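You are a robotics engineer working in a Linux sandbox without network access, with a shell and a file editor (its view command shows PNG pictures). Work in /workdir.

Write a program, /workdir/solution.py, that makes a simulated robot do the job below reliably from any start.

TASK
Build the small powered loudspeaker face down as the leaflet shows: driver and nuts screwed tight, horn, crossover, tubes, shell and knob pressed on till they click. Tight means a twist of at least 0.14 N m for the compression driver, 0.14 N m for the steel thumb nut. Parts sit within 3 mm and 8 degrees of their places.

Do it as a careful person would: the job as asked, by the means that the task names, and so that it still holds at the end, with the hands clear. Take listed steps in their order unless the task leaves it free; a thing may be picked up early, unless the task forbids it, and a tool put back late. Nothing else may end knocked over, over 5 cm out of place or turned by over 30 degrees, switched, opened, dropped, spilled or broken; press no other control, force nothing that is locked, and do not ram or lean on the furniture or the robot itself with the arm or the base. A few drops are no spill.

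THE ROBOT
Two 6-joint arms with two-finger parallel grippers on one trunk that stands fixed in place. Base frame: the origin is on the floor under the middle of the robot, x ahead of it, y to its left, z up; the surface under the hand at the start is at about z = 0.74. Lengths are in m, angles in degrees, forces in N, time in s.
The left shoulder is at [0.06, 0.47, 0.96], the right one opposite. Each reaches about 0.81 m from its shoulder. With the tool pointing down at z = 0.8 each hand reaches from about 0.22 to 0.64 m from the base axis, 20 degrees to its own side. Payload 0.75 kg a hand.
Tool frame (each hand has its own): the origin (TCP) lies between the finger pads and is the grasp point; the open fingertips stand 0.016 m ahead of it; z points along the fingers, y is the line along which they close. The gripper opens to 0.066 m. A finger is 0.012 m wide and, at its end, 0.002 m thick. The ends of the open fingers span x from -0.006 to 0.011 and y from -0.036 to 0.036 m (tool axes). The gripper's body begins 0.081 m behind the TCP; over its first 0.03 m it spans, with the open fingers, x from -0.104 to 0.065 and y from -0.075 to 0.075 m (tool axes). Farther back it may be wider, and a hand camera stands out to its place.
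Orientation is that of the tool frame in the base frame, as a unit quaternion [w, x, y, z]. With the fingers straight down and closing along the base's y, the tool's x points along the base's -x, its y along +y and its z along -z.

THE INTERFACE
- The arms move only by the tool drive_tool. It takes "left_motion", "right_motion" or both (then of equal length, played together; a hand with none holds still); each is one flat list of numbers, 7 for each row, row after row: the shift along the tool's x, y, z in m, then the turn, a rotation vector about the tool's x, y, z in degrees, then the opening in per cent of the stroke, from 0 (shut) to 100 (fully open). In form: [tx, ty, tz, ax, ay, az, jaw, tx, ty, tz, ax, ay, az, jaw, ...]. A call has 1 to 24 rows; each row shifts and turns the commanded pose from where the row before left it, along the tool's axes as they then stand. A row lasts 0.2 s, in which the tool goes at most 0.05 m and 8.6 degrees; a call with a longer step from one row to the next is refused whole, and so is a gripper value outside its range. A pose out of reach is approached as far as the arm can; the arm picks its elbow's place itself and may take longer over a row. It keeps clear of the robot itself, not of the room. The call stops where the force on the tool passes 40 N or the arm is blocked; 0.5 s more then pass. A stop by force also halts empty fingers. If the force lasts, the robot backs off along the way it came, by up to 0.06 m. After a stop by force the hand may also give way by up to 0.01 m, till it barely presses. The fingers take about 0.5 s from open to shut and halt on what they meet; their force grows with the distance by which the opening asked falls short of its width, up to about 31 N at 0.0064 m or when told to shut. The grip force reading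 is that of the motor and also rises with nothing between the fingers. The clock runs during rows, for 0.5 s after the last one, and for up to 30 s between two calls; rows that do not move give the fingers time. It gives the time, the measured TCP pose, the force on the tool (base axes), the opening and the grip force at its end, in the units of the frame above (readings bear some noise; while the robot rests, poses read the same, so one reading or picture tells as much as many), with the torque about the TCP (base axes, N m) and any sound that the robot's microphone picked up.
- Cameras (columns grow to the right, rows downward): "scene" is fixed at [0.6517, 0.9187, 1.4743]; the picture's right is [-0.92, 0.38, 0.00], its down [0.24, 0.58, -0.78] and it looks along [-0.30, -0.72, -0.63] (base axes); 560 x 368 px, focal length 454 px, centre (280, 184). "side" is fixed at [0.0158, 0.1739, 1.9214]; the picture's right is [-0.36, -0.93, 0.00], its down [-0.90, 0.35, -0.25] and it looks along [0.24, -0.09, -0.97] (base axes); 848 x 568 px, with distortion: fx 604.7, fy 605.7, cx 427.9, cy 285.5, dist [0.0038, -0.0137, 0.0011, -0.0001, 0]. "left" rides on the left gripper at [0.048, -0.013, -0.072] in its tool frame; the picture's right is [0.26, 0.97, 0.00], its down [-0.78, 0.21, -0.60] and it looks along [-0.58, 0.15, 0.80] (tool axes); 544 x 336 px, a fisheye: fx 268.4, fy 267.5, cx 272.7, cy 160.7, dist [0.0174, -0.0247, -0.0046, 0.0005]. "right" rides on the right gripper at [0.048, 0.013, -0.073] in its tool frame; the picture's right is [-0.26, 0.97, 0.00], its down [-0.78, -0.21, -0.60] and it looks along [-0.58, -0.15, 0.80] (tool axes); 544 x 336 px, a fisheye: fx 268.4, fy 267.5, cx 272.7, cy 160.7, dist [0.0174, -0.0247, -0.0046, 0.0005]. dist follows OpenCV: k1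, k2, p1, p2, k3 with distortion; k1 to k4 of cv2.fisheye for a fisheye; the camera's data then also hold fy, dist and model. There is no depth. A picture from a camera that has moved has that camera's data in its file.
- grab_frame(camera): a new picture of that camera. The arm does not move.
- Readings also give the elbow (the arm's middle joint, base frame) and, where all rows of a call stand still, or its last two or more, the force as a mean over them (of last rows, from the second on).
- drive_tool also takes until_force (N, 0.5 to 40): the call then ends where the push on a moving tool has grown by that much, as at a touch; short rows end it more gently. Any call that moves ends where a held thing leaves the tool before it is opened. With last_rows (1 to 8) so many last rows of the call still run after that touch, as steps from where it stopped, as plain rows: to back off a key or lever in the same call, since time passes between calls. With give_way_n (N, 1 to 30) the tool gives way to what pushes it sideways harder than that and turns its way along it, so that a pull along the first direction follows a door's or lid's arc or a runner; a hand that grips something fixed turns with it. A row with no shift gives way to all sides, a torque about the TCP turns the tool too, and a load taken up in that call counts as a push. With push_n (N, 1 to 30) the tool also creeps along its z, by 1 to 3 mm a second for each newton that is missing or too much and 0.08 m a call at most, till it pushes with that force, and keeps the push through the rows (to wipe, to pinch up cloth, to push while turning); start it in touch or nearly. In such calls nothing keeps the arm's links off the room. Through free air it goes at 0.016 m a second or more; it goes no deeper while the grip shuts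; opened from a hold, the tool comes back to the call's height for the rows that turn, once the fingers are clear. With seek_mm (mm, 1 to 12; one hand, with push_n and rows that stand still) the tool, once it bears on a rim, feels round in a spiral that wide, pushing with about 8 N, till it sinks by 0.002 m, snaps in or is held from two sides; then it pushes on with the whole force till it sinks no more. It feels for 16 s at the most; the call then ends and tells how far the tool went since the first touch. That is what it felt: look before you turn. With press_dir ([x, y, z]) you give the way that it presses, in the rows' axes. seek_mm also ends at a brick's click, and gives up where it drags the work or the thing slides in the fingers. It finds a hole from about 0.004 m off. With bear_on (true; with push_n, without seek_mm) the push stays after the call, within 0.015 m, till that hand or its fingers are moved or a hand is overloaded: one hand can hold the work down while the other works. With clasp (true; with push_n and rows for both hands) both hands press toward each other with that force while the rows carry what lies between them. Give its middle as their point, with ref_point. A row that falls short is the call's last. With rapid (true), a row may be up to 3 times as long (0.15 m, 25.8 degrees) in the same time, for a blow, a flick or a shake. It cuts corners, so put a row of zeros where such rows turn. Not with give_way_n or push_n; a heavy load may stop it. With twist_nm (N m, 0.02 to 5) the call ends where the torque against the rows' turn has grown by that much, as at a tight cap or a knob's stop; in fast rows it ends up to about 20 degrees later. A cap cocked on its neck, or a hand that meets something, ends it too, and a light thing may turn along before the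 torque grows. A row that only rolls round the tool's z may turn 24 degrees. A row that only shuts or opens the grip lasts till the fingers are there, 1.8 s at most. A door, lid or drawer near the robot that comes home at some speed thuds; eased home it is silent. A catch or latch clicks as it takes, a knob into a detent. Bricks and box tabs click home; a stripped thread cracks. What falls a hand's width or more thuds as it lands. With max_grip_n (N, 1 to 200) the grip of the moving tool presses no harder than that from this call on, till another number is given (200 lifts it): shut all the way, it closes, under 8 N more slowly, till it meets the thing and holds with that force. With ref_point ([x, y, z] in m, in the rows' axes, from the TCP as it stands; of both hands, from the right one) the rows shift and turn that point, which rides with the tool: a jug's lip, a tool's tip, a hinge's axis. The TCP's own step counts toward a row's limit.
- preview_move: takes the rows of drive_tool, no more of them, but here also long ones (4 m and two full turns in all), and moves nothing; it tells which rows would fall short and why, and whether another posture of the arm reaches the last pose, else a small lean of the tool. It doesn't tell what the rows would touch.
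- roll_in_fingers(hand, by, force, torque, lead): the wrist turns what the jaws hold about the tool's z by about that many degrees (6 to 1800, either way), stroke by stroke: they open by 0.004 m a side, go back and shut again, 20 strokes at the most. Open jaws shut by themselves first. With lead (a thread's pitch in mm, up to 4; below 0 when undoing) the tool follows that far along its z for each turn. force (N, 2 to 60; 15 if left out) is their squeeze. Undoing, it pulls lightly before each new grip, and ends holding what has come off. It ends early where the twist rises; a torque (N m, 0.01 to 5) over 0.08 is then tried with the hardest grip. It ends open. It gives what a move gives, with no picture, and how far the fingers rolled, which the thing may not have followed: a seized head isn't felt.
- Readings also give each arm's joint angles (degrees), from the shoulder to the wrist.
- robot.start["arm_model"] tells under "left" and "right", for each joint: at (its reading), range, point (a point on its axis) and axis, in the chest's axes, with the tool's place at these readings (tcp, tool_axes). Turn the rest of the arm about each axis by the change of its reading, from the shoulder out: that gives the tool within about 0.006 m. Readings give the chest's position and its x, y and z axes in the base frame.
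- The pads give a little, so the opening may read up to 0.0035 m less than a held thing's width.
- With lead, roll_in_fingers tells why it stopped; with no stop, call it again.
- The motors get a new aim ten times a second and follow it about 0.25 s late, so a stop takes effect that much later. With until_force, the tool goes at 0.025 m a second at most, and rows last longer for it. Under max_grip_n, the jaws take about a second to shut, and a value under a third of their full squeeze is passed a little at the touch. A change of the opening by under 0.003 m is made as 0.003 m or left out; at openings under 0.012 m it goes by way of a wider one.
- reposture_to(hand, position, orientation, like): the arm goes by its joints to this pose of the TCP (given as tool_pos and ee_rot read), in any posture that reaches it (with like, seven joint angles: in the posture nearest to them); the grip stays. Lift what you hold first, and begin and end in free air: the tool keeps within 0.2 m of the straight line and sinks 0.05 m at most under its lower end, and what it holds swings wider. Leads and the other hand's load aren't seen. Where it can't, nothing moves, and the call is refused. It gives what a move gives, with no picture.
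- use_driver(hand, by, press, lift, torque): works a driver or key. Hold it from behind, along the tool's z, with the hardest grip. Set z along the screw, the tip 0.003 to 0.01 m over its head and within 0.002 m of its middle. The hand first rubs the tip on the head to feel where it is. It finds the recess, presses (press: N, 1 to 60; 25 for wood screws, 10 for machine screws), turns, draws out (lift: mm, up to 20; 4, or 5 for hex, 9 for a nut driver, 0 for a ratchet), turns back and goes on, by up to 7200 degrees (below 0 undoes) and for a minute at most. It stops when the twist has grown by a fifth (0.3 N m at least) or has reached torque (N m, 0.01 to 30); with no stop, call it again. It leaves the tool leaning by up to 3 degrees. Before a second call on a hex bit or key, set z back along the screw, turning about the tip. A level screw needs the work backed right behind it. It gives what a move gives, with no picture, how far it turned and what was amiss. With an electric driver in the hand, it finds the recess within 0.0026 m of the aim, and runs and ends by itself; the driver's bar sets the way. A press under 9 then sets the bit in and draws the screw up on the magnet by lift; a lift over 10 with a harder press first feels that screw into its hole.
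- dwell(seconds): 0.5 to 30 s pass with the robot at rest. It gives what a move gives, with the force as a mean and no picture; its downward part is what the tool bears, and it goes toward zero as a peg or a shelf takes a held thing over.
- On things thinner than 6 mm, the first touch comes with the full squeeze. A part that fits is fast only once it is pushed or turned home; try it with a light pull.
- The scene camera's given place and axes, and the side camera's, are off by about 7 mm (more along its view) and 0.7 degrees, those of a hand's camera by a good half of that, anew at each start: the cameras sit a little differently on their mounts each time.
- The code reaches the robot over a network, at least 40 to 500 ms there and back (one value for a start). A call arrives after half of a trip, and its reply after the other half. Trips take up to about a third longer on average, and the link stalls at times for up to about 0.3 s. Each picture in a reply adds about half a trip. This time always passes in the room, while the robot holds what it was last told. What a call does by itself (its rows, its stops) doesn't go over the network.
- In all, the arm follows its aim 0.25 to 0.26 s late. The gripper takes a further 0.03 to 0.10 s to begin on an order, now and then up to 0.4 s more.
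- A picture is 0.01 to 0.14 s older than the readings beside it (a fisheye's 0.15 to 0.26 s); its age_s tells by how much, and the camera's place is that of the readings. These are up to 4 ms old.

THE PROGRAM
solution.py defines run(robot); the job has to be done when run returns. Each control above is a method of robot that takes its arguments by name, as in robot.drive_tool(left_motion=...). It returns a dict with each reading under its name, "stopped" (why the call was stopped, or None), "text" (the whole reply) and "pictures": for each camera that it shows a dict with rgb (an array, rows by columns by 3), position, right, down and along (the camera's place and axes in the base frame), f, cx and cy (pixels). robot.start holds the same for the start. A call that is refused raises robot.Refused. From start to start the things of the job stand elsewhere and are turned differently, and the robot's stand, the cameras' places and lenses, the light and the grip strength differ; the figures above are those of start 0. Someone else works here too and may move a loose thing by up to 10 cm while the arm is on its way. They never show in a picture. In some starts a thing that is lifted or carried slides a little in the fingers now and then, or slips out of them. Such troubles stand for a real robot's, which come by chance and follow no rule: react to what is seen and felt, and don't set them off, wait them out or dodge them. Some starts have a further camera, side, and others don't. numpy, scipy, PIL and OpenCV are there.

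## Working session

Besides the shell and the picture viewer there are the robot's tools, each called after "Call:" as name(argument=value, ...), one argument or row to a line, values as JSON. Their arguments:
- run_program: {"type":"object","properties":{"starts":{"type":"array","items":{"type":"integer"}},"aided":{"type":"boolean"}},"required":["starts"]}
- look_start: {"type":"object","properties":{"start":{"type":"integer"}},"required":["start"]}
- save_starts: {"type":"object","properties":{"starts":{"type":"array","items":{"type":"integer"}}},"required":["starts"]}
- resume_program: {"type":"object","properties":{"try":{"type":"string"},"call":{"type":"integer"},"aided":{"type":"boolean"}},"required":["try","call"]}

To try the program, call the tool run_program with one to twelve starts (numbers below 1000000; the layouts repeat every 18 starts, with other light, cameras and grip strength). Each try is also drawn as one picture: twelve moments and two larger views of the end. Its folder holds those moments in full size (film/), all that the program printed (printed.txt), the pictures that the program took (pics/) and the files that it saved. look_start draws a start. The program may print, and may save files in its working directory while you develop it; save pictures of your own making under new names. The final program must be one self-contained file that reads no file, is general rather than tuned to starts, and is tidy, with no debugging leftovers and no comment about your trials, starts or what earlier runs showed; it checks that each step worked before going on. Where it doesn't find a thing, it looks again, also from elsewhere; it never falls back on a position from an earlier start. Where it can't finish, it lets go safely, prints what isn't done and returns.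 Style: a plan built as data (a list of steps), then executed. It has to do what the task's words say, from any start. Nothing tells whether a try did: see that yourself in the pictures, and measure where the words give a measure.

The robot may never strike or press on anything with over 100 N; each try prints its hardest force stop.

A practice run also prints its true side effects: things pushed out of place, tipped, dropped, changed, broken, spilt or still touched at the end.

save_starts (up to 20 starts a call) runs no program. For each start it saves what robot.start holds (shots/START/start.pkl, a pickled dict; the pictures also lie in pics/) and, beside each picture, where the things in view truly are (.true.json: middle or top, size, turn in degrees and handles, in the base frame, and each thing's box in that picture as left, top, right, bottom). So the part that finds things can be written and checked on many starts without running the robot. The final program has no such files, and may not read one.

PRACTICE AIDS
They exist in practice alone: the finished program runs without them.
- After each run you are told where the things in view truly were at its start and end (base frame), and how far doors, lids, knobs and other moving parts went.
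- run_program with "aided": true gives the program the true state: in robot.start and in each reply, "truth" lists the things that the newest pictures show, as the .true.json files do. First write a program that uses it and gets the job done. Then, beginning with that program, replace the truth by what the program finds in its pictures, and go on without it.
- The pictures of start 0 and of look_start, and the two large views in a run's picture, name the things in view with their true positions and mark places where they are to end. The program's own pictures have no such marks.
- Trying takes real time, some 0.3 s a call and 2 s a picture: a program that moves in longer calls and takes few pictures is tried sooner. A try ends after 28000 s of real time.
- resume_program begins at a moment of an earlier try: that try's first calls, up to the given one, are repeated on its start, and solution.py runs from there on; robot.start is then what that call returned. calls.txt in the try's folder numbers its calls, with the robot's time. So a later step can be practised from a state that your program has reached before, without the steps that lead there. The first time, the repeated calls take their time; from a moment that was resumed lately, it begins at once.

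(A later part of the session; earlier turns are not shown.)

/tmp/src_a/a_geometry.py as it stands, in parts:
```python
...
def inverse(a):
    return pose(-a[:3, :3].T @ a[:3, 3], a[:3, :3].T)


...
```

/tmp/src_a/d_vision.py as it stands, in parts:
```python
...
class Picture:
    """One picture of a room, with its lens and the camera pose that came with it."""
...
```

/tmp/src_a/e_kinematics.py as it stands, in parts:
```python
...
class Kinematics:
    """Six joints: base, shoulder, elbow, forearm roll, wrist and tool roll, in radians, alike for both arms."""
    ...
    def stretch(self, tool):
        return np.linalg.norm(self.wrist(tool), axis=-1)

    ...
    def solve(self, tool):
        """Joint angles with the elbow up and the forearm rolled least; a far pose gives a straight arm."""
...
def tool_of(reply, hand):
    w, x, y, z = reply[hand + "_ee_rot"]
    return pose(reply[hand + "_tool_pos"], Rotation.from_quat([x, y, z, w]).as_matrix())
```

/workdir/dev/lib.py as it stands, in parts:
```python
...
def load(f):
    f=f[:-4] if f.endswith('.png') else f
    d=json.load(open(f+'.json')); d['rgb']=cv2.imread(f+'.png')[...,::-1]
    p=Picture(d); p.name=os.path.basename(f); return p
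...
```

```bash
cd /workdir; cat src/m_worker.py
```

```text
# ---------------------------------------------------------------- moving parts

SWEPT = Shape().box("wood", 0, 0, 300, 220, 0, 5)
AFTER_SLIDING = spread_of((6, 6, 0.2), (0.1, 0.1, 4))


def ghosts_before(step, baffle):
    """The bodies that make up the loudspeaker when a step begins."""
    parts = [(SHAPES[earlier.kind], baffle @ earlier.nominal()) for earlier in PLAN[:PLAN.index(step)]]
    return [(SHAPES["baffle"], baffle), *parts]


class Porter(Scout):
    """Takes things, carries them over the table and slides them."""

    def __init__(self, robot):
        super().__init__(robot)
        self.focus, self.doubted = np.array([0.4, 0, TABLE]), set()

    def check(self, arm, thing):
        """Looks, and gives up if the thing is not where it should be; twice in a row it is not doubted."""
        shown = self.eyes.look(arm).shows(thing.root())
        if 0 <= shown < POOR_MATCH and thing not in self.doubted:
            self.doubted.add(thing)
            raise Trouble(f"the {thing.kind} is not where it was")

    def reach_for(self, arm, thing, grip_of, opening):
        """Brings the open fingers round a thing, looking on the way."""
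        self.focus = thing.pose()[:3, 3]
        arm.aim_jaws(opening)
        self.travel(arm, backed(grip_of(), 0.07))
        self.check(arm, thing)
        self.go(arm, backed(grip_of(), 0.03), stride=0.02)
        self.check(arm, thing)
        self.go(arm, backed(grip_of(), 0.012), grip_of(), stride=0.012)
        arm.settle(grip_of(), 1.3 * MM)
        self.doubted.discard(thing)

    def take(self, leg):
        arm, thing, handling = leg.arm, leg.thing, leg.handling
        thing.anchor = thing.anchor @ leg.twin
        self.reach_for(arm, thing, lambda: thing.pose() @ leg.grip, handling.opening())
        arm.grip(0)
        if arm.opening < 3 * MM and lies_high(thing):
            self.strike_off(thing)
            self.mistaken.add(thing)
        if abs(arm.opening - handling.width * MM) > 6 * MM:
            raise Trouble(f"the fingers did not close on the {thing.kind}")
        pad = np.array([2.5, 0, handling.depth]) * MM
        anchor = inverse(leg.grip)
        anchor[:3, 3] += (apply(inverse(arm.pose()) @ thing.pose() @ leg.grip, pad) - pad) * (1, 0, 1)
        thing.put(arm, anchor, spread_of((1, 0.5, 1), (1.2, 1.5, 1.2)), pad)
        arm.hold(thing, handling.mass)

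    @staticmethod
    def hover(arm, goal, height):
        return lifted(goal, height) @ inverse(arm.held.local())

    @staticmethod
    def let_go(arm, parent, anchor, spread):
        arm.held.put(parent, anchor, spread)
        arm.hold(None)
        arm.grip(arm.opening + 13 * MM)

    def withdraw(self, arm):
        self.go(arm, arm.kinematics.within(backed(arm.pose(), 0.045)), stride=0.015)
        return self.eyes.look(arm)

    def lay(self, arm, goal):
        self.travel(arm, self.hover(arm, goal, arm.held.handling.lift))
        self.eyes.look(arm)
        self.go(arm, self.hover(arm, goal, 4 * MM), stride=0.012)
        arm.press(2)
        self.let_go(arm, None, settled(arm.held, pose((*arm.held.pose()[:2, 3], goal[2, 3]), goal[:3, :3])), ON_TABLE)
        self.withdraw(arm)

    def carry(self, leg):
        self.take(leg)
        self.rise(leg.arm, leg.handling.lift)
        self.eyes.look(leg.arm)
        if not leg.last:
            self.lay(leg.arm, leg.goal)

    def drag(self, leg):
        self.take(leg)
        riders = {thing: inverse(leg.thing.pose()) @ thing.pose() for thing in self.things
                  if leg.thing is self.baffle and lies_high(thing)}
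        self.go(leg.arm, leg.goal @ leg.grip, stride=0.008)
        self.let_go(leg.arm, None, pose((*leg.thing.pose()[:2, 3], leg.goal[2, 3]), leg.goal[:3, :3]), AFTER_SLIDING)
        for thing, local in riders.items():
            thing.put(None, leg.thing.pose() @ local, AFTER_SLIDING)
        self.focus = leg.goal[:3, 3]
        if self.withdraw(leg.arm).shows(leg.thing) < GOOD_MATCH:
            self.take_stock(self.focus)

    def put_aside(self, thing, step, baffle, ghosts):
        leg = self.planner.route(thing, baffle @ step.nominal(), step.rise * MM, ghosts)
        if leg:
            self.carry(leg)
        return bool(leg)

    def clear_top(self, steps):
        """Takes off the loudspeaker what has fallen on to it and is not due yet."""
        if any(lies_high(thing) and thing.kind != steps[0].kind for thing in self.things):
            baffle = self.part("baffle").pose()
            for step, (thing, _) in self.planner.share_out(steps, baffle).items():
                if lies_high(thing) and thing.kind != steps[0].kind:
                    self.put_aside(thing, step, baffle, ghosts_before(step, baffle))

    def clear_way(self, steps, cramped):
        """Chooses where the baffle is to go and puts aside what is in its way; gives the shift to that place."""
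        baffle, stuck = self.part("baffle"), [cramped]
        while True:
            goal, in_way = self.planner.station(baffle, steps, stuck, cramped)
            shift = np.r_[(goal - baffle.pose())[:2, 3], wrap(yaw_of(goal) - yaw_of(baffle.pose()))]
            swept = [(SWEPT, place) for place in slid(baffle.pose(), np.outer(ON_THE_WAY, shift))]
            uses = {thing: step for step, (thing, _) in self.planner.share_out(steps, goal).items()}
            built = ghosts_before(steps[0], goal)
            in_way += [thing for thing in uses if thing not in in_way + stuck and self.planner.walls_in(built, thing)]
            for thing in sorted(in_way, key=lambda t: -t.shape.size):
                step = uses.get(thing)
                if not step or not self.put_aside(thing, step, goal, swept + ghosts_before(step, goal)):
                    stuck.append(thing)
                    break
            else:
                return shift

    def restation(self, steps, cramped=None):
        """Slides the baffle, in stages if need be, to where the arms can do all that is left."""
        self.clear_top(steps)
        for _ in range(3):
            shift = self.clear_way(steps, cramped)
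            if norm(shift[:2]) < 0.005 and abs(shift[2]) < 5:
                return
            for share in (1, 0.7, 0.4):
                leg = self.planner.tow(self.baffle, slid(self.baffle.pose(), share * shift[None])[0])
                if leg:
                    break
            else:
                raise Trouble("the baffle is out of reach")
            self.drag(leg)
            if share == 1:
                return

    def make_ready(self, steps):
        """Moves those later parts that would be hard to bring once this step is done."""
        baffle, later = self.baffle.pose(), [step for step in steps[1:] if HANDLING[step.kind].mass < 0.25]
        ghosts = [(SHAPES[steps[0].kind], baffle @ steps[0].nominal())]
        for step, (thing, cost) in self.planner.share_out(later, baffle, ghosts).items():
            if cost > 10 and (steps[0].kind == "shell" or self.planner.walls_in(ghosts, thing)):
                self.put_aside(thing, step, baffle, ghosts)

    def unblock(self, thing, steps):
        """Makes a way for a part that cannot be brought as things stand."""
        step, baffle = steps[0], self.baffle.pose()
        site = (baffle @ step.nominal())[None]
        if all(np.isinf(self.planner.holds(arm, thing.handling, site, step.rise * MM)).all() for arm in self.arms):
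            return self.restation(steps)
        if self.planner.can_take(thing):
            return self.restation(steps, thing)
        leg = self.planner.slide(thing)
        if leg:
            return self.drag(leg)
        others = [(norm((other.pose() - thing.pose())[:2, 3]) - other.shape.size / 2, later, other)
                  for later, (other, _) in self.planner.share_out(steps, baffle).items() if other is not thing]
        around = [(SWEPT, flat_pose(*thing.pose()[:2, 3], TABLE))]
        for distance, later, other in sorted(others, key=lambda entry: entry[0]):
            if distance < 0.08 and self.put_aside(other, later, baffle, around):
                return None
        if gap_to(self.baffle, baffle[None], apply(thing.pose(), outline_of(thing)))[0] > ELBOW_ROOM - 0.015:
            raise Trouble(f"there is no way to bring the {thing.kind}")
        return self.restation(steps, thing)


# ---------------------------------------------------------------- joining parts

JUST_PLACED, SEATED = spread_of((1, 1, 2), (1.5, 1.5, 1)), spread_of(0.4, 0.4)
PUSHES, FIRM = (8, 5, 4, 4, 4, 3, 3, 4, 4, 4, 4), 25
TRIES, PROOFS = 8, 3


@dataclass
class Progress:
    """How far a part has been screwed: degrees turned, short strokes yet to make, and how many of them met a stop."""
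    turned: float = 0.0
    careful: int = 0
    proofs: int = 0


def misfit(thing, goal):
    """How far the underside of a part is from a goal, sideways and upward."""
    points = np.zeros((1, 3)) if thing.handling.turns == ROUND else outline_of(thing) * 0.7
    away = apply(thing.pose(), points) - apply(goal, points)
    return np.linalg.norm(away[:, :2], axis=1).max(), away[:, 2].mean()


class Fitter(Porter):
    """Carries out the steps of the plan."""

    def __init__(self, robot):
        super().__init__(robot)
        self.placed, self.sites, self.progress, self.done, self.clicks_before = {}, {}, {}, [], 0

    def clicks(self):
        return sum(arm.clicks for arm in self.arms)

    def align(self, arm, base, site, rise):
        """Brings the held part just over its site."""
        if norm((arm.held.pose() - base.pose() @ site)[:2, 3]) > 0.015:
            self.travel(arm, self.hover(arm, base.pose() @ site, rise + arm.held.handling.lift))
            self.check(arm, base)
        for attempt in range(4):
            self.go(arm, self.hover(arm, base.pose() @ site, rise + 0.012), stride=0.012)
            self.check(arm, arm.held)
            self.go(arm, self.hover(arm, base.pose() @ site, rise + 0.002), stride=0.005)
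            self.eyes.look(arm)
            log('  aligned?', rel(base.pose() @ site, arm.held.pose()))
            if misfit(arm.held, base.pose() @ site)[0] < (1.1 + 0.3 * attempt) * MM:
                break

    def push(self, arm):
        """Bears down harder and harder till there is a click, the fingers slide or the push is firm."""
        clicks, height = self.clicks(), None
        for force in PUSHES:
            reply = arm.bear_down(force)
            height = height or arm.pose()[2, 3]
            log('  pushed', arm.pushing, round(1e3 * (arm.pose()[2, 3] - height), 1))
            firm = arm.pushing > FIRM + 5 and reply[arm.hand + "_wrist_force"][2] > FIRM
            if self.clicks() > clicks or reply["stopped"] or firm or arm.pose()[2, 3] < height - 4.5 * MM:
                break
        arm.ease()

    def seat(self, arm, step, site):
        """Lowers the held part on to its site and lets go of it there."""
        base, thing, stays = self.part(step.base), arm.held, step.thread.length * MM if step.thread else 0
        for _ in range(3):
            self.align(arm, base, site, step.rise * MM)
            self.go(arm, self.hover(arm, base.pose() @ site, max((step.rise - 8) * MM, stays)), stride=0.003)
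            arm.bear_down(2)
            self.baffle.may_slide(1.5, 0.7)
            thing.loosen(0.7, 3)
            self.eyes.look(arm)
            arm.ease()
            log('  entered?', rel(base.pose() @ site, thing.pose()))
            sideways, height = misfit(thing, base.pose() @ site)
            if height < (step.rise - 3) * MM and sideways < 7 * MM:
                break
            self.rise(arm, 0.012, 0.004)
            self.baffle.may_slide(1.5, 0.7)
            self.eyes.look(arm)
        else:
            raise Trouble(f"the {step.kind} does not go in")
        self.go(arm, self.hover(arm, base.pose() @ site, stays), stride=0.003)
        if step.click and step.click.in_grip:
            self.push(arm)
        else:
            arm.bear_down(3)
            arm.ease()
        self.baffle.may_slide(1.5, 0.7)
        self.placed[step], self.sites[step], self.progress[step] = thing, site, Progress()
        self.let_go(arm, base, lifted(site, stays), JUST_PLACED)
        self.withdraw(arm)

    def bring(self, steps):
        step = steps[0]
        self.clear_top(steps)
        self.make_ready(steps)
        alike = [later for later in steps if later.kind == step.kind]
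        share = self.planner.share_out(alike, self.part("baffle").pose())
        if step not in share:
            raise Trouble(f"a {step.kind} is missing")
        thing = share[step][0]
        for _ in range(6):
            base = self.part(step.base).pose()
            if thing not in self.things:
                raise Trouble(f"the {step.kind} is not to be seen")
            leg = self.planner.route(thing, base @ step.local(), step.rise * MM)
            if not leg:
                self.unblock(thing, steps)
                continue
            self.carry(leg)
            if leg.last:
                self.focus = leg.goal[:3, 3]
                return self.seat(leg.arm, step, inverse(base) @ leg.goal)
        raise Trouble(f"the {step.kind} does not get to its site")

    def inspect(self, step, lowest, highest):
        """Makes sure that a part is on its site, within these heights; if it is not, it counts as loose again."""
        thing = self.placed[step]
        self.focus = thing.pose()[:3, 3]
        pictures = [arm.picture for arm in self.arms if arm.picture.fresh]
        for _ in range(3):
            shown = max((picture.shows(thing, alone=True) for picture in pictures), default=-1)
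            sideways, height = misfit(thing, thing.parent.pose() @ self.sites[step])
            log('  inspect', round(shown, 2), rel(thing.parent.pose() @ self.sites[step], thing.pose()))
            if shown > 0.4 and sideways < 3 * MM and lowest * MM < height < highest * MM:
                return
            thing.loosen(2, 2)
            pictures += self.view(self.focus, 0.18, unlike=pictures)
        self.take_back(step)
        raise Trouble(f"the {step.kind} is not on its site")

    def adopt(self, step, thing):
        """Counts a part as placed if it has dropped into its site by itself."""
        base = self.part(step.base)
        local = inverse(base.pose()) @ thing.pose()
        site = min(step.local() @ thing.handling.symmetries, key=lambda site: norm(step_of(inverse(site) @ local)[3:]))
        sideways, height = misfit(thing, base.pose() @ site)
        log('  adopt?', thing.kind, rel(site, local))
        if sideways < 4 * MM and height < step.rise * MM and stands(local):
            self.placed[step], self.sites[step], self.progress[step] = thing, site, Progress()
            thing.put(base, local, JUST_PLACED)

    def take_back(self, step):
        thing = self.placed.pop(step)
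        thing.put(None, thing.pose(), spread_of(2, 3))

    def press_on(self, step):
        """Presses a part that stands on its site with the fingertips till it clicks."""
        thing, clicks = self.placed[step], self.clicks()
        for point in step.click.points:
            point = apply(thing.pose(), np.array(point) * MM)
            tool, cost, arm = min(((*self.planner.poke(arm, point, step.click.rim * MM), arm) for arm in self.arms),
                                  key=lambda option: option[1])
            if np.isfinite(cost) and self.clicks() == clicks:
                tool = inverse(thing.pose()) @ tool
                arm.aim_jaws(0)
                self.travel(arm, lifted(thing.pose() @ tool, 0.03))
                self.eyes.look(arm)
                self.go(arm, lifted(thing.pose() @ tool, 8 * MM), stride=0.01)
                self.go(arm, thing.pose() @ tool, stride=0.004)
                self.push(arm)
                self.baffle.may_slide(1.5, 0.7)
                self.rise(arm, 0.04)
                arm.grip(STROKE)
                self.eyes.look(arm)

    def regrip(self, arm, thing, grip_of, force):
        """Shuts the fingers on an upright round part again; if it has got away, they come from above."""
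        self.baffle.may_slide(1, 0.5)
        self.eyes.look(arm)
        if norm((arm.pose() - grip_of())[:2, 3]) > 4.5 * MM:
            self.rise(arm, 0.03, 0.008)
            self.reach_for(arm, thing, grip_of, arm.opening)
        arm.settle(grip_of(), 1.1 * MM)
        arm.grip(0, force)
        if abs(arm.opening - thing.handling.width * MM) > 5 * MM:
            raise Trouble(f"the fingers did not close on the {thing.kind}")

    def screw(self, step):
        """Turns a part down in quick strokes with a light grip, then tight in short ones with the full grip.

        A short stroke that meets no stop is followed by one that takes the part's ribs at another angle.
        """
        thing, thread, progress = self.placed[step], step.thread, self.progress[step]
        arm, yaw, span = self.planner.stroke(thing)
        if span < 50:
            self.restation(PLAN[PLAN.index(step):])
            raise Trouble(f"the hand has no room to turn the {thing.kind}")
        opening, further = thing.handling.opening(TURNING_SPARE), 0
        self.reach_for(arm, thing, lambda: upright_grip(thing, yaw), opening)
        while True:
            if progress.turned > 360 * thread.turns + 900:
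                self.progress[step] = Progress()
                raise Trouble(f"the {thing.kind} does not get tight")
            if progress.careful:
                self.regrip(arm, thing, lambda: upright_grip(thing, yaw - further) @ pose((-2.5 * MM, 0, 0)), 200)
                reply, rolled = arm.roll(24, 2, twist_nm=1.5 * thread.twist)
                tight = "torque" in (reply["stopped"] or "") or reply[arm.hand + "_moment"][2] > 1.35 * thread.twist
                progress.proofs += tight
                progress.careful, further = (4, further) if tight else (progress.careful - 1, (further + 8) % 24)
            else:
                self.regrip(arm, thing, lambda: upright_grip(thing, yaw), 17)
                reply, rolled = arm.roll(span, 16, twist_nm=0.09)
                seated = reply["stopped"] or progress.turned + rolled > 360 * thread.turns + 250
                progress.careful, progress.proofs = 4 * bool(seated), 0
            progress.turned += rolled
            sunk = min(rolled / 360 / thread.turns * thread.length * MM, thing.local()[2, 3] - step.site[2] * MM)
            thing.anchor = lifted(thing.anchor, -sunk)
            thing.loosen((0, 0, 0.5), 0)
            log('  rolled', round(rolled), progress, rel(self.sites[step], thing.local()))
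            arm.grip(opening)
            if progress.proofs == PROOFS:
                return self.withdraw(arm)
            if arm.roll(-rolled, 23, rest=2, twist_nm=0.16)[0]["stopped"]:
                raise Trouble("the open fingers caught on something")

    def fit(self, steps):
        """Does the first of the steps, or what is left of it."""
        step = steps[0]
        if step not in self.placed:
            self.clicks_before = self.clicks()
            self.bring(steps)
        thing = self.placed[step]
        if step.thread and self.progress[step].proofs < PROOFS:
            if self.progress[step].turned < 360:
                self.inspect(step, -2, step.thread.length + 3)
            self.screw(step)
        if step.click and self.clicks() == self.clicks_before:
            self.inspect(step, -2, 4)
            self.press_on(step)
            if self.clicks() == self.clicks_before:
                self.take_back(step)
                if thing.handling.length:
                    thing.anchor = thing.anchor @ thing.handling.ends[1]
                    thing.handling = replace(thing.handling, keyed=True)
                raise Trouble(f"the {step.kind} does not click")
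        if not step.click and not step.thread:
            self.inspect(step, -2, 2)
        thing.put(thing.parent, self.sites[step], SEATED)
        self.done.append(step)

    def release(self):
        """Gets both hands empty and up in the air."""
        for arm in self.arms:
            arm.ease()
            if arm.has_lost():
                thing = arm.held
                self.focus = np.r_[thing.pose()[:2, 3], TABLE]
                thing.put(None, thing.pose(), ON_TABLE)
                arm.hold(None)
                self.strike_off(thing)
            elif arm.held and not arm.load:
                self.let_go(arm, None, arm.held.pose(), AFTER_SLIDING)
            elif arm.held:
                self.rise(arm, 0.03)
                self.eyes.look(arm)
                self.lay(arm, self.planner.set_down(arm))
                self.focus = np.r_[arm.pose()[:2, 3], TABLE]
            if arm.pose()[2, 3] < 0.92:
                if arm.jaw == 0:
                    arm.grip(arm.opening + 13 * MM)
                self.go(arm, arm.kinematics.within(backed(arm.pose(), 0.03)), stride=0.015)
                self.rise(arm, max(0.92 - arm.pose()[2, 3], 0.01), 0.03)

    def recover(self, step):
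        """Clears the hands after a step went wrong, and finds out how things stand."""
        self.release()
        lost = [thing for thing in self.missing if thing.kind == step.kind and step not in self.placed]
        if lost:
            self.look_on_site(step)
        self.take_stock(self.focus)
        self.baffle.may_slide(5, 2)
        self.sight_baffle((0.32, 0.27))
        for thing in lost:
            if thing in self.things and not thing.parent:
                self.adopt(step, thing)

    def persist(self, action, steps):
        """Tries an action till it works."""
        for attempt in range(TRIES):
            try:
                if attempt:
                    self.recover(steps[0])
                return action(steps)
            except (Trouble, self.eyes.robot.Refused, np.linalg.LinAlgError) as trouble:
                print(f"{steps[0].name}: {trouble}")
                log('TROUBLE', steps[0].name, trouble)
        raise Trouble(f"the {steps[0].name} could not be fitted")


def run(robot):
    fitter = Fitter(robot)
    try:
        fitter.take_over()
        fitter.persist(fitter.restation, PLAN)
        for index in range(len(PLAN)):
            fitter.persist(fitter.fit, PLAN[index:])
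    except Exception as trouble:
        print(f"Giving up: {trouble}")
    try:
        fitter.release()
        for arm in fitter.arms:
            fitter.park(arm)
    except Exception as trouble:
        print(f"The hands could not be cleared: {trouble}")
    left = [step.name for step in PLAN if step not in fitter.done]
    print("Not done: " + ", ".join(left) if left else "The loudspeaker is built.")
```

```bash
cd /workdir; cat runs/035_start173/printed.txt | tail -30; echo; sed -n '1060,1110p' runs/035_start173/calls.txt | cut -c1-220; wc -l runs/035_start173/calls.txt; ls runs/035_start173/pics | sort -n | tail -30
```

```text
first port tube: the tube does not click
second port tube: the tube does not click
second port tube: the tube slipped out of the fingers
rear shell: the shell slipped out of the fingers
second plate nut: the nut slipped out of the fingers
second plate nut: it found no way there; nothing moved
second plate nut: it found no way there; nothing moved
second plate nut: it found no way there; nothing moved
second plate nut: it found no way there; nothing moved
second plate nut: it found no way there; nothing moved
second plate nut: it found no way there; nothing moved
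second plate nut: it found no way there; nothing moved
Giving up: the second plate nut could not be fitted
The hands could not be cleared: it found no way there; nothing moved
Not done: second plate nut, volume knob

1060 1886.9 s drive_tool
1061 1887.0 s grab_frame
1062 1889.9 s drive_tool
1063 1890.0 s grab_frame
1064 1894.1 s drive_tool
1065 1897.1 s drive_tool
1066 1897.2 s grab_frame
1067 1900.9 s drive_tool
1068 1901.0 s grab_frame
1069 1904.7 s drive_tool
1070 1908.4 s drive_tool
1071 1908.5 s grab_frame
1072 1911.6 s drive_tool
1073 1911.7 s grab_frame
1074 1916.3 s drive_tool
1075 1916.4 s grab_frame
1076 1918.1 s drive_tool
1077 1918.2 s grab_frame
1078 1920.0 s drive_tool
1079 1921.0 s drive_tool
1080 1922.5 s drive_tool
1081 1922.5 s grab_frame
1082 1929.5 s drive_tool
1083 1934.5 s drive_tool
1084 1934.6 s grab_frame
1085 1936.0 s drive_tool
1086 1936.1 s grab_frame
1087 1939.4 s drive_tool
1088 1939.5 s grab_frame
1089 1941.2 s drive_tool
1090 1941.3 s grab_frame
1091 1943.5 s drive_tool
1092 1943.5 s grab_frame
1093 1945.1 s drive_tool
1094 1946.5 s drive_tool
1095 1948.2 s drive_tool
1096 1949.9 s drive_tool
1097 1950.9 s drive_tool
1098 1952.6 s drive_tool
1099 1953.9 s drive_tool
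1100 1955.6 s drive_tool
1100 runs/035_start173/calls.txt
1123_right.json
1123_right.png
1125_right.json
1125_right.png
1127_right.json
1127_right.png
1130_left.json
1130_left.png
1132_left.json
1132_left.png
1135_right.json
1135_right.png
1137_right.json
1137_right.png
1139_right.json
1139_right.png
1141_right.json
1141_right.png
1145_right.json
1145_right.png
1149_right.json
1149_right.png
1151_right.json
1151_right.png
1153_right.json
1153_right.png
1155_right.json
1155_right.png
1157_right.json
1157_right.png
```

```bash
cd /workdir; cat /tmp/t2.py; cat runs/035_start173/pics/1157_right.json; ls shots | head -100 | tr '\n' ' '
```

```text
import sys; sys.path.insert(0,'/workdir/dev')
from harness import *
st=pickle.load(open('/workdir/runs/034_start164/start.pkl','rb'))
print(st['arm_model']['right']['range'], st['right_joint angles'])
K={h:Kinematics(st['arm_model'][h],np.array(st['chest position'])) for h in('left','right')}
M={h:inverse(tool_of(st,h))@Picture(st['pictures'][h]).read for h in K}
print(np.degrees(K['right'].limits), K['right'].signs)
for f in sorted(glob.glob('/workdir/runs/035_start173/pics/*.png'),key=os.path.getmtime)[-20:]:
    h=f.split('_')[-1][:-4]; p=load(f); T=p.read@inverse(M[h])
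    print(os.path.basename(f),np.round(T[:3,3],3),np.round(T[:3,2],2),np.round(np.degrees(K[h].solve(T))),round(float(K[h].stretch(T)),3))
{"position": [0.355, -0.1074, 0.9048], "right": [-0.7265, 0.6502, 0.2226], "down": [0.1971, -0.1132, 0.9739], "along": [0.6583, 0.7513, -0.0459], "f": 268.4, "cx": 272.7, "cy": 160.7, "fy": 267.5, "dist": [0.0174, -0.0247, -0.0046, 0.0005], "model": "fisheye", "age_s": 0.182}0 1 10 11 12 120 121 13 14 15 16 17 18 19 2 20 21 3 4 5 500 501 502 503 504 505 506 507 508 509 510 511 512 513 514 515 516 517 518 519 520 521 522 523 524 525 526 527 528 529 530 531 532 533 534 535 536 537 538 539 540 541 542 543 544 545 546 547 548 549 550 551 552 553 554 555 556 557 6 7 8 9 
```

View /workdir/runs/035_start173/film.png

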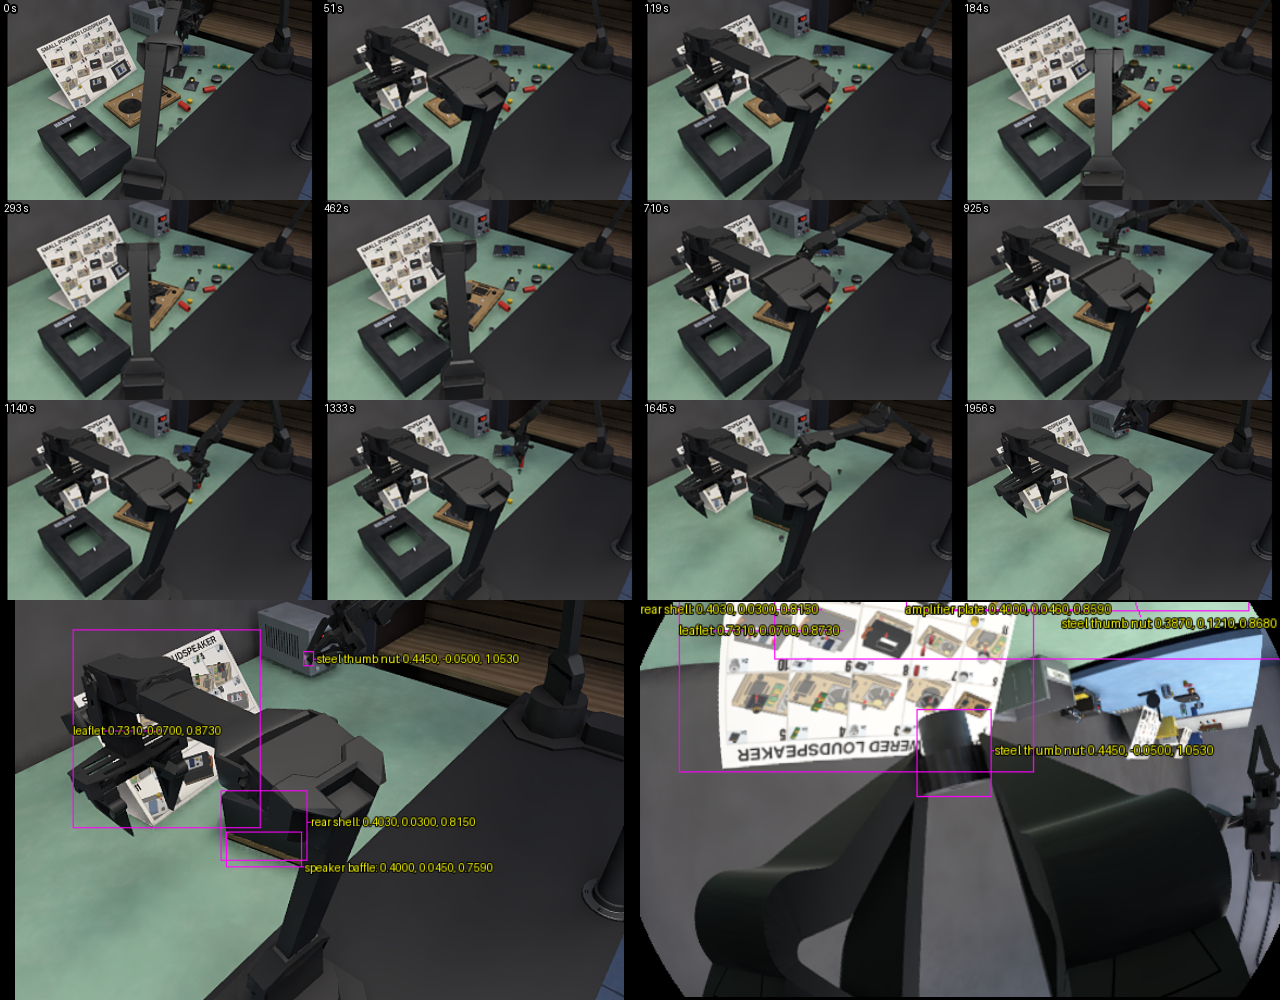

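```bash
cd /workdir; cat > /tmp/t2.py <<'EOF'
import sys; sys.path.insert(0,'/workdir/dev')
from harness import *
st=pickle.load(open('/workdir/runs/034_start164/start.pkl','rb'))
K={h:Kinematics(st['arm_model'][h],np.array(st['chest position'])) for h in('left','right')}
M={h:inverse(tool_of(st,h))@Picture(st['pictures'][h]).read for h in K}
fs=[f for f in glob.glob('/workdir/runs/035_start173/pics/*.png') if f.endswith('_left.png') or f.endswith('_right.png')]
for f in sorted(fs,key=lambda f:int(os.path.basename(f).split('_')[0]))[-22:]:
    h=f.split('_')[-1][:-4]; p=load(f); T=p.read@inverse(M[h])
    print(os.path.basename(f),np.round(T[:3,3],3),np.round(T[:3,2],2),np.round(T[:3,0],2),np.round(np.degrees(K[h].solve(T))),round(float(K[h].stretch(T)),3))
EOF
python3 /tmp/t2.py; cat src/j_planner.py | sed -n 1,260p
```

```text
1096_left.png [0.384 0.123 0.882] [-0.05 -0.06 -1.  ] [ 0.58 -0.82  0.02] [ -45.   29.   84.   -5.   67. -169.] 0.488
1102_left.png [0.385 0.121 0.935] [-0.04 -0.08 -1.  ] [ 0.51 -0.86  0.05] [ -45.   25.   79.   -5.   74. -164.] 0.502
1105_right.png [ 0.359 -0.307  0.834] [ 0.13 -0.02 -0.99] [-0.96  0.24 -0.13] [ 31.  10. 126.  -8.  39.  51.] 0.327
1107_right.png [ 0.365 -0.306  0.795] [ 0.13 -0.02 -0.99] [-0.96  0.24 -0.13] [ 31.  16. 126.  -9.  32.  52.] 0.327
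1112_right.png [ 0.37  -0.309  0.787] [ 0.13 -0.02 -0.99] [-0.96  0.25 -0.14] [ 30.  18. 125. -10.  31.  53.] 0.329
1119_right.png [ 0.352 -0.223  0.932] [-0.    0.03 -1.  ] [-1.   -0.03  0.  ] [ 39.   8. 105.   2.  66.  37.] 0.416
1121_right.png [ 0.448 -0.24   0.89 ] [-0.47  0.16 -0.87] [-0.85  0.18  0.5 ] [22. 39. 69. 19. 95. 33.] 0.532
1123_right.png [ 0.362 -0.265  0.87 ] [ 0.13  0.14 -0.98] [-0.68 -0.7  -0.19] [ 33.   6. 122.   4.  41. -16.] 0.345
1125_right.png [ 0.343 -0.311  0.89 ] [-0.17 -0.02 -0.99] [-0.94 -0.28  0.16] [ 27.   8. 114.   4.  67.   9.] 0.378
1127_right.png [ 0.39  -0.324  0.864] [-0.47  0.16 -0.87] [-0.85  0.2   0.5 ] [15. 27. 96. 16. 83. 23.] 0.446
1130_left.png [0.32  0.128 0.967] [-0.23 -0.07 -0.97] [-0.97 -0.06  0.23] [-47.  19.  83. -12.  84. -49.] 0.491
1132_left.png [0.276 0.177 0.898] [ 0.1  -0.12 -0.99] [-0.9   0.41 -0.14] [-54.   4. 118.   1.  49. -30.] 0.359
1135_right.png [ 0.287 -0.038  0.97 ] [-0.01  0.03 -1.  ] [-1.   -0.03  0.01] [62. 26. 70.  1. 83. 60.] 0.527
1137_right.png [ 0.374 -0.054  0.927] [-0.3   0.2  -0.93] [-0.82  0.44  0.36] [45. 39. 60. 21. 86. 71.] 0.552
1139_right.png [ 0.36  -0.374  0.812] [-0.09  0.6  -0.79] [-0.17  0.77  0.61] [ -5.  20. 128.  48.  54.  38.] 0.319
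1141_right.png [ 0.356 -0.353  0.78 ] [-0.09  0.6  -0.79] [-0.17  0.78  0.61] [ -0.  25. 128.  53.  48.  34.] 0.316
1145_right.png [ 0.355 -0.334  0.778] [-0.1   0.6  -0.79] [-0.18  0.77  0.61] [  3.  25. 128.  56.  47.  34.] 0.316
1149_right.png [ 0.414 -0.039  0.919] [ 0.44  0.65 -0.62] [-0.38 -0.49 -0.78] [ 49.  20. 106.  69.   6. -71.] 0.411
1151_right.png [ 0.428 -0.045  0.921] [ 0.51  0.62 -0.6 ] [-0.37 -0.48 -0.8 ] [ 49.  21. 106.  68.   2. -70.] 0.411
1153_right.png [ 0.417 -0.039  0.902] [ 0.43  0.67 -0.6 ] [-0.35 -0.49 -0.8 ] [ 48.  23. 107. -74.  -8.  70.] 0.407
1155_right.png [ 0.414 -0.039  0.908] [ 0.42  0.67 -0.61] [-0.34 -0.51 -0.79] [ 48.  22. 107. -84.  -8.  79.] 0.407
1157_right.png [ 0.413 -0.04   0.898] [ 0.41  0.67 -0.62] [-0.35 -0.51 -0.79] [ 48.  23. 107. -82.  -9.  77.] 0.406
# ---------------------------------------------------------------- planning

ROUND = 24
STEEPEST, SKEW = 51, 0.25
STOPOVER = 4.0
TURNING_SPARE = 8 * MM
ELBOW_ROOM, ROLLS_ON = 0.13, 0.12
ON_THE_WAY = np.linspace(0, 1, 13)
FINGERTIPS = np.array([3.5, 0, 16]) * MM
HAND_CORNERS = np.array([(-104, 0, -81), (60, 0, -63), (75, 0, -83), (-1.6, 0, 11), (8.5, 0, 11)]) * MM


@dataclass(frozen=True)
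class Handling:
    """How a part is held, in kg, mm and degrees: at which points, how far down the fingers, and from where.

    It looks the same after so many turns. With a length its ends look the same, too; keyed, they differ in use.
    A round one that lies on its side is tipped by so many degrees.
    """
    mass: float
    width: float
    points: tuple
    depth: float
    turns: int
    azimuths: tuple = (0,)
    tilt: int = 48
    slant: float = 0.0
    length: float = 0.0
    keyed: bool = False
    tipped: float = 90.0

    def opening(self, spare=18 * MM):
        return min(self.width * MM + spare, STROKE)

    @property
    def lift(self):
        """How high the part is carried over what is under it."""
        return 0.021 + 0.022 * self.mass

    @cached_property
    def ends(self):
        return [np.eye(4)] + [pose((0, 0, self.length * MM), about("y", 180))] * (self.length > 0)

    @cached_property
    def grips(self):
        """Tool poses in the part's frame, apart from its symmetries; some are for when it has fallen on its head."""
        tilts = [(tilt, 0) for tilt in range(-self.tilt, self.tilt + 1, 8)]
        tilts += [(tilt, 7) for tilt in (-156, -132, 132, 156, 180) if self.tilt > 120]
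        return np.array([end @ pose((point - lower * UP) * MM, about("z", azimuth) @ about("x", self.slant))
                         @ pose(rotation=about("y", tilt) @ DOWN) @ pose((-2.5 * MM, 0, -self.depth * MM))
                         for end in self.ends[:1 + self.keyed] for point in self.points for azimuth in self.azimuths
                         for tilt, lower in tilts])

    @cached_property
    def symmetries(self):
        return np.array([end @ flat_pose(0, 0, 0, 360 * i / self.turns)
                         for end in self.ends[:2 - self.keyed] for i in range(self.turns)])


HANDLING = {
    "woofer": Handling(0.55, 54, ((0, 0, 45),), 6, 4, tuple(range(0, 90, 15))),
    "nut": Handling(0.03, 21, ((0, 0, 17),), 9, ROUND, tilt=128, tipped=77),
    "crossover": Handling(0.05, 25, ((0, 0, 14),), 9, 2, (45, 60, 75, 90, 105, 120, 135)),
    "horn": Handling(0.06, 30, ((0, 0, 30),), 9, 2, tuple(range(0, 180, 15))),
    "driver": Handling(0.2, 52, ((0, 0, 17),), 8, ROUND, tilt=128),
    "tube": Handling(0.01, 26, ((0, 0, 40),), 9, ROUND, tilt=104, length=55),
    "shell": Handling(0.4, 45, ((5, 72, 84), (5, -72, 84)), 4, 1, (0, 180)),
    "amplifier": Handling(0.25, 44, ((-18, 0, 26),), 9, 1, (90, 270)),
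    "knob": Handling(0.01, 22, ((0, 0, 12),), 10, ROUND, tilt=128),
    "baffle": Handling(0.0, 5, tuple((x, y, 24) for x in (-20, 10) for y in (-86.7, 86.7)), 13.5, 1, (0, 180)),
}
# Holds that only serve to slide a part out of an awkward place.
MAKESHIFT = {
    "tube": Handling(0.0, 54, ((0, 0, 27.5),), 13, ROUND, (0,), 0, 90, 55),
    "nut": Handling(0.0, 22, ((0, 0, 11),), 13, ROUND, (0,), 0, 90),
    "knob": Handling(0.0, 17, ((0, 0, 8.5),), 13, ROUND, (0,), 0, 90),
    "crossover": Handling(0.0, 25, ((0, 0, 18),), 14, 2, (0, 15, 30, 150, 165)),
    "amplifier": Handling(0.0, 49, ((-18, 0, 26),), 9, 1, (68, 79, 101, 112, 248, 259, 281, 292)),
    "shell": Handling(0.0, 12, ((171.5, 0, 62),), 9, 1, (90, 270)),
}


@dataclass
class Leg:
    """One carry: twin is a symmetry of the thing, in whose frame the tool takes it at grip and brings it to goal."""
    arm: Arm
    thing: Thing
    handling: Handling
    twin: np.ndarray
    grip: np.ndarray
    goal: np.ndarray
    cost: float
    last: bool = True


def makeshifts(thing):
    return [MAKESHIFT[thing.kind]] if thing.kind in MAKESHIFT else []


def cheapest(legs):
    return min(legs, key=lambda leg: leg.cost, default=None)


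def stands(place):
    return abs(place[2, 2]) > 0.7


def lies_high(thing):
    """Whether a thing is loose on top of others."""
    return not thing.parent and apply(thing.pose(), thing.shape.corners)[:, 2].min() > TABLE + 0.012


def level(place):
    """A round thing's pose, turned about its axis so that y is level if it lies."""
    return place if stands(place) else place @ flat_pose(0, 0, 0, np.degrees(np.arctan2(place[2, 1], place[2, 0])))


def resting(shape, tilt):
    """The pose of a shape that is tipped by so many degrees and set on the origin."""
    corners = shape.corners @ about("y", tilt).T
    return pose((-(corners[:, 0].min() + corners[:, 0].max()) / 2, 0, -corners[:, 2].min()), about("y", tilt))


def settled(thing, place):
    """How a thing comes to rest when it is let go of at a place on the table."""
    if stands(place) or thing.handling.turns != ROUND:
        return place
    middle, yaw = apply(place, thing.shape.corners[:, 2].max() / 2 * UP), np.degrees(np.arctan2(*place[1::-1, 2]))
    return flat_pose(*middle[:2], TABLE, yaw) @ resting(thing.shape, thing.handling.tipped)


def upright_grip(thing, yaw):
    point = apply(thing.pose(), np.array(thing.handling.points[0]) * MM)
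    return backed(pose(point, about("z", yaw) @ DOWN), (thing.handling.depth - 2) * MM)


def outline_of(thing):
    """Points round the thing as it is seen from above when it rests, in its own frame."""
    if thing.handling.turns == ROUND or not stands(thing.pose()):
        return thing.shape.corners
    hull = np.pad(cv2.convexHull(thing.shape.corners[:, :2].astype(np.float32))[:, 0], ((0, 0), (0, 1)))
    return np.vstack([along_line(a, b, 0.015)[:, :3] for a, b in zip(hull, np.roll(hull, 1, 0))] + [hull])


def slid(place, shifts):
    """A pose after each of some shifts in x, y and degrees about its own upright."""
    places = np.tile(place, (len(shifts), 1, 1))
    places[:, :3, :3] = Rotation.from_euler("z", shifts[:, 2:], degrees=True).as_matrix() @ place[:3, :3]
    places[:, :2, 3] += shifts[:, :2]
    return places


def gap_to(thing, places, points):
    """Least level distance of some points from an oblong thing at each of the places."""
    local = (points[:, :2] - places[:, None, :2, 3]) @ places[:, :2, :2]
    return np.linalg.norm(np.maximum(np.abs(local) - thing.shape.corners[:, :2].max(0), 0), axis=-1).min(1)


def grid_of(*ranges):
    return np.array(list(itertools.product(*ranges)), float)


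def stopovers(first, lay, pick, last, price, may_stay):
    """The cheapest chain of places that leads from the first grips to the last, with its cost.

    For each place and grip, lay and pick are the costs of setting the thing down there and of taking it again.
    """
    onward = last
    for _ in range(4):
        later = (pick + onward).min(1) + price
        onward = np.minimum(last, (lay + later[:, None]).min(0))
    total = (first + lay).min(1) + np.minimum(later, price + 60 if may_stay else np.inf)
    stops = [np.argmin(total)]
    for _ in range(3):
        grip = np.argmin(pick[stops[-1]] + onward)
        if onward[grip] < last[grip]:
            stops.append(np.argmin(lay[:, grip] + later))
    return total.min(), stops


class Planner:
    """Chooses arms, grips and places on the table."""

    def __init__(self, arms, room):
        self.arms, self.room, self.chance = arms, room, np.random.default_rng(0)

    @staticmethod
    def strain(arm, tools, rise=0.0, load=0.0, skew=SKEW):
        """Cost of working at tool poses, with room to go up from them; with a rise, of joining parts there."""
        upward, cost = tools[..., 2, :3], np.full(tools.shape[:-2], np.inf)
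        able = (upward[..., 2] < -np.cos(np.radians(STEEPEST))) & (np.abs(upward[..., 1]) < skew)
        able &= (upward @ HAND_CORNERS.T).min(-1) + tools[..., 2, 3] > TABLE + 6 * MM
        tools, upward = tools[able], upward[able]
        cost[able] = np.max([arm.kinematics.strain(lifted(tools, up), load) for up in (0, rise + 0.015)], 0)
        cost[able] += 25 * np.abs(upward[:, 1]) + 4 * (rise > 0) * upward[:, 0] ** 2
        return cost

    def holds(self, arm, handling, places, rise=0.0):
        """Least cost of each grip on a part at each of the places, whatever is around."""
        twins = np.array_split(places[:, None, None] @ handling.symmetries[:, None], len(places) // 100 + 1)
        return np.vstack([self.strain(arm, some @ handling.grips, rise, handling.mass).min(1) for some in twins])

    def choices(self, arm, handling, place, relief, wanted=True, rise=0.0, skew=SKEW):
        """For each wanted grip, the least cost of it on a part at a place, and the symmetric place that gives it."""
        places = place @ handling.symmetries
        tools = places[:, None] @ handling.grips
        cost = np.where(wanted, self.strain(arm, tools, rise, handling.mass, skew), np.inf)
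        able, cloud = np.isfinite(cost), hand_cloud(arm, handling.opening())
        cost[able] += np.max([relief.crowding(backed(tools[able], back), cloud) for back in (0, 0.02, 0.05)], 0)
        cost[able] += 0.16 * np.abs(arm.kinematics.solve(tools[able])[:, 5]) + self.chance.uniform(0, 0.12, able.sum())
        return cost.min(0), places[cost.argmin(0)]

    def takes(self, thing, handling, relief):
        """For each arm the cost of each grip on the thing where it is, and the symmetry that goes with it."""
        own, result = Relief([(t.shape, t.pose()) for t in self.room.things if thing in (t, t.root())]), {}
        here = level(thing.pose()) if handling.turns == ROUND else thing.pose()
        for arm in self.arms:
            cost, places = self.choices(arm, handling, here, relief, skew=SKEW * (1 + lies_high(thing)))
            cloud = hand_cloud(arm, handling.opening())
            cost[own.clearance(places @ handling.grips, cloud, 2 * MM) < 0.4 * MM] = np.inf
            result[arm] = cost, inverse(thing.pose()) @ places
        return result

    def can_take(self, thing, ghosts=()):
        takes = self.takes(thing, thing.handling, self.room.relief(thing, ghosts))
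        return any(cost.min() < 8 for cost, _ in takes.values())

    def walls_in(self, ghosts, thing):
        return self.can_take(thing) and not self.can_take(thing, ghosts)

    def legs(self, thing, handling, takes, goal, relief, rise=0.0):
        """The best carry to a goal for each arm that has one."""
        for arm, (cost, twins) in takes.items():
            more, places = self.choices(arm, handling, goal, relief, np.isfinite(cost), rise)
            i = np.argmin(cost + more)
            if np.isfinite(more[i]):
                yield Leg(arm, thing, handling, twins[i], handling.grips[i], places[i], cost[i] + more[i])

    def spots(self, thing, relief):
        """Some poses in which the thing may rest on the table, with a cost for being cramped or far."""
        handling, free, upward = thing.handling, self.room.free(relief), thing.pose()[2, 2]
        grid = grid_of(np.arange(0.22, 0.7, 0.015), np.arange(-0.63, 0.64, 0.015))
        grid = grid[free[cells_of(grid)] > 0.03]
        rests = [flat_pose(0, 0, 0, yaw) for yaw in np.arange(0, 360 / handling.turns, 15)]
        if handling.turns == ROUND and (upward < 0.7 or handling.length):
            lying = resting(thing.shape, 90 if upward < -0.7 else handling.tipped)
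            rests = 4 * rests + [flat_pose(0, 0, 0, yaw) @ lying for yaw in range(0, 360, 20)]
            rests += 4 * [resting(thing.shape, 180)] if upward < -0.7 else []
        pairs = self.chance.permutation(len(grid) * len(rests))[:12000]
        places, outline = np.array(rests)[pairs % len(rests)], outline_of(thing)
        places[:, :3, 3] += np.c_[grid[pairs // len(rests)], np.full(len(pairs), TABLE)]
        room = free[cells_of(apply_all(places, np.vstack([outline, outline / 2])))].min(1)
        places, room = places[room > 0.015][:900], room[room > 0.015][:900]
        far = np.linalg.norm(places[:, :2, 3] - thing.pose()[:2, 3], axis=1)
        brink = np.exp(-self.room.inland[cells_of(places[:, :2, 3])] / ROLLS_ON) * (handling.turns == ROUND)
        return places, (np.maximum(0.04 - room, 0) / 0.015) ** 2 + 4 * far + 4 * brink

    def route(self, thing, goal, rise, ghosts=()):
        """The first carry on the best way to a goal, which may lead over places on the table.
```

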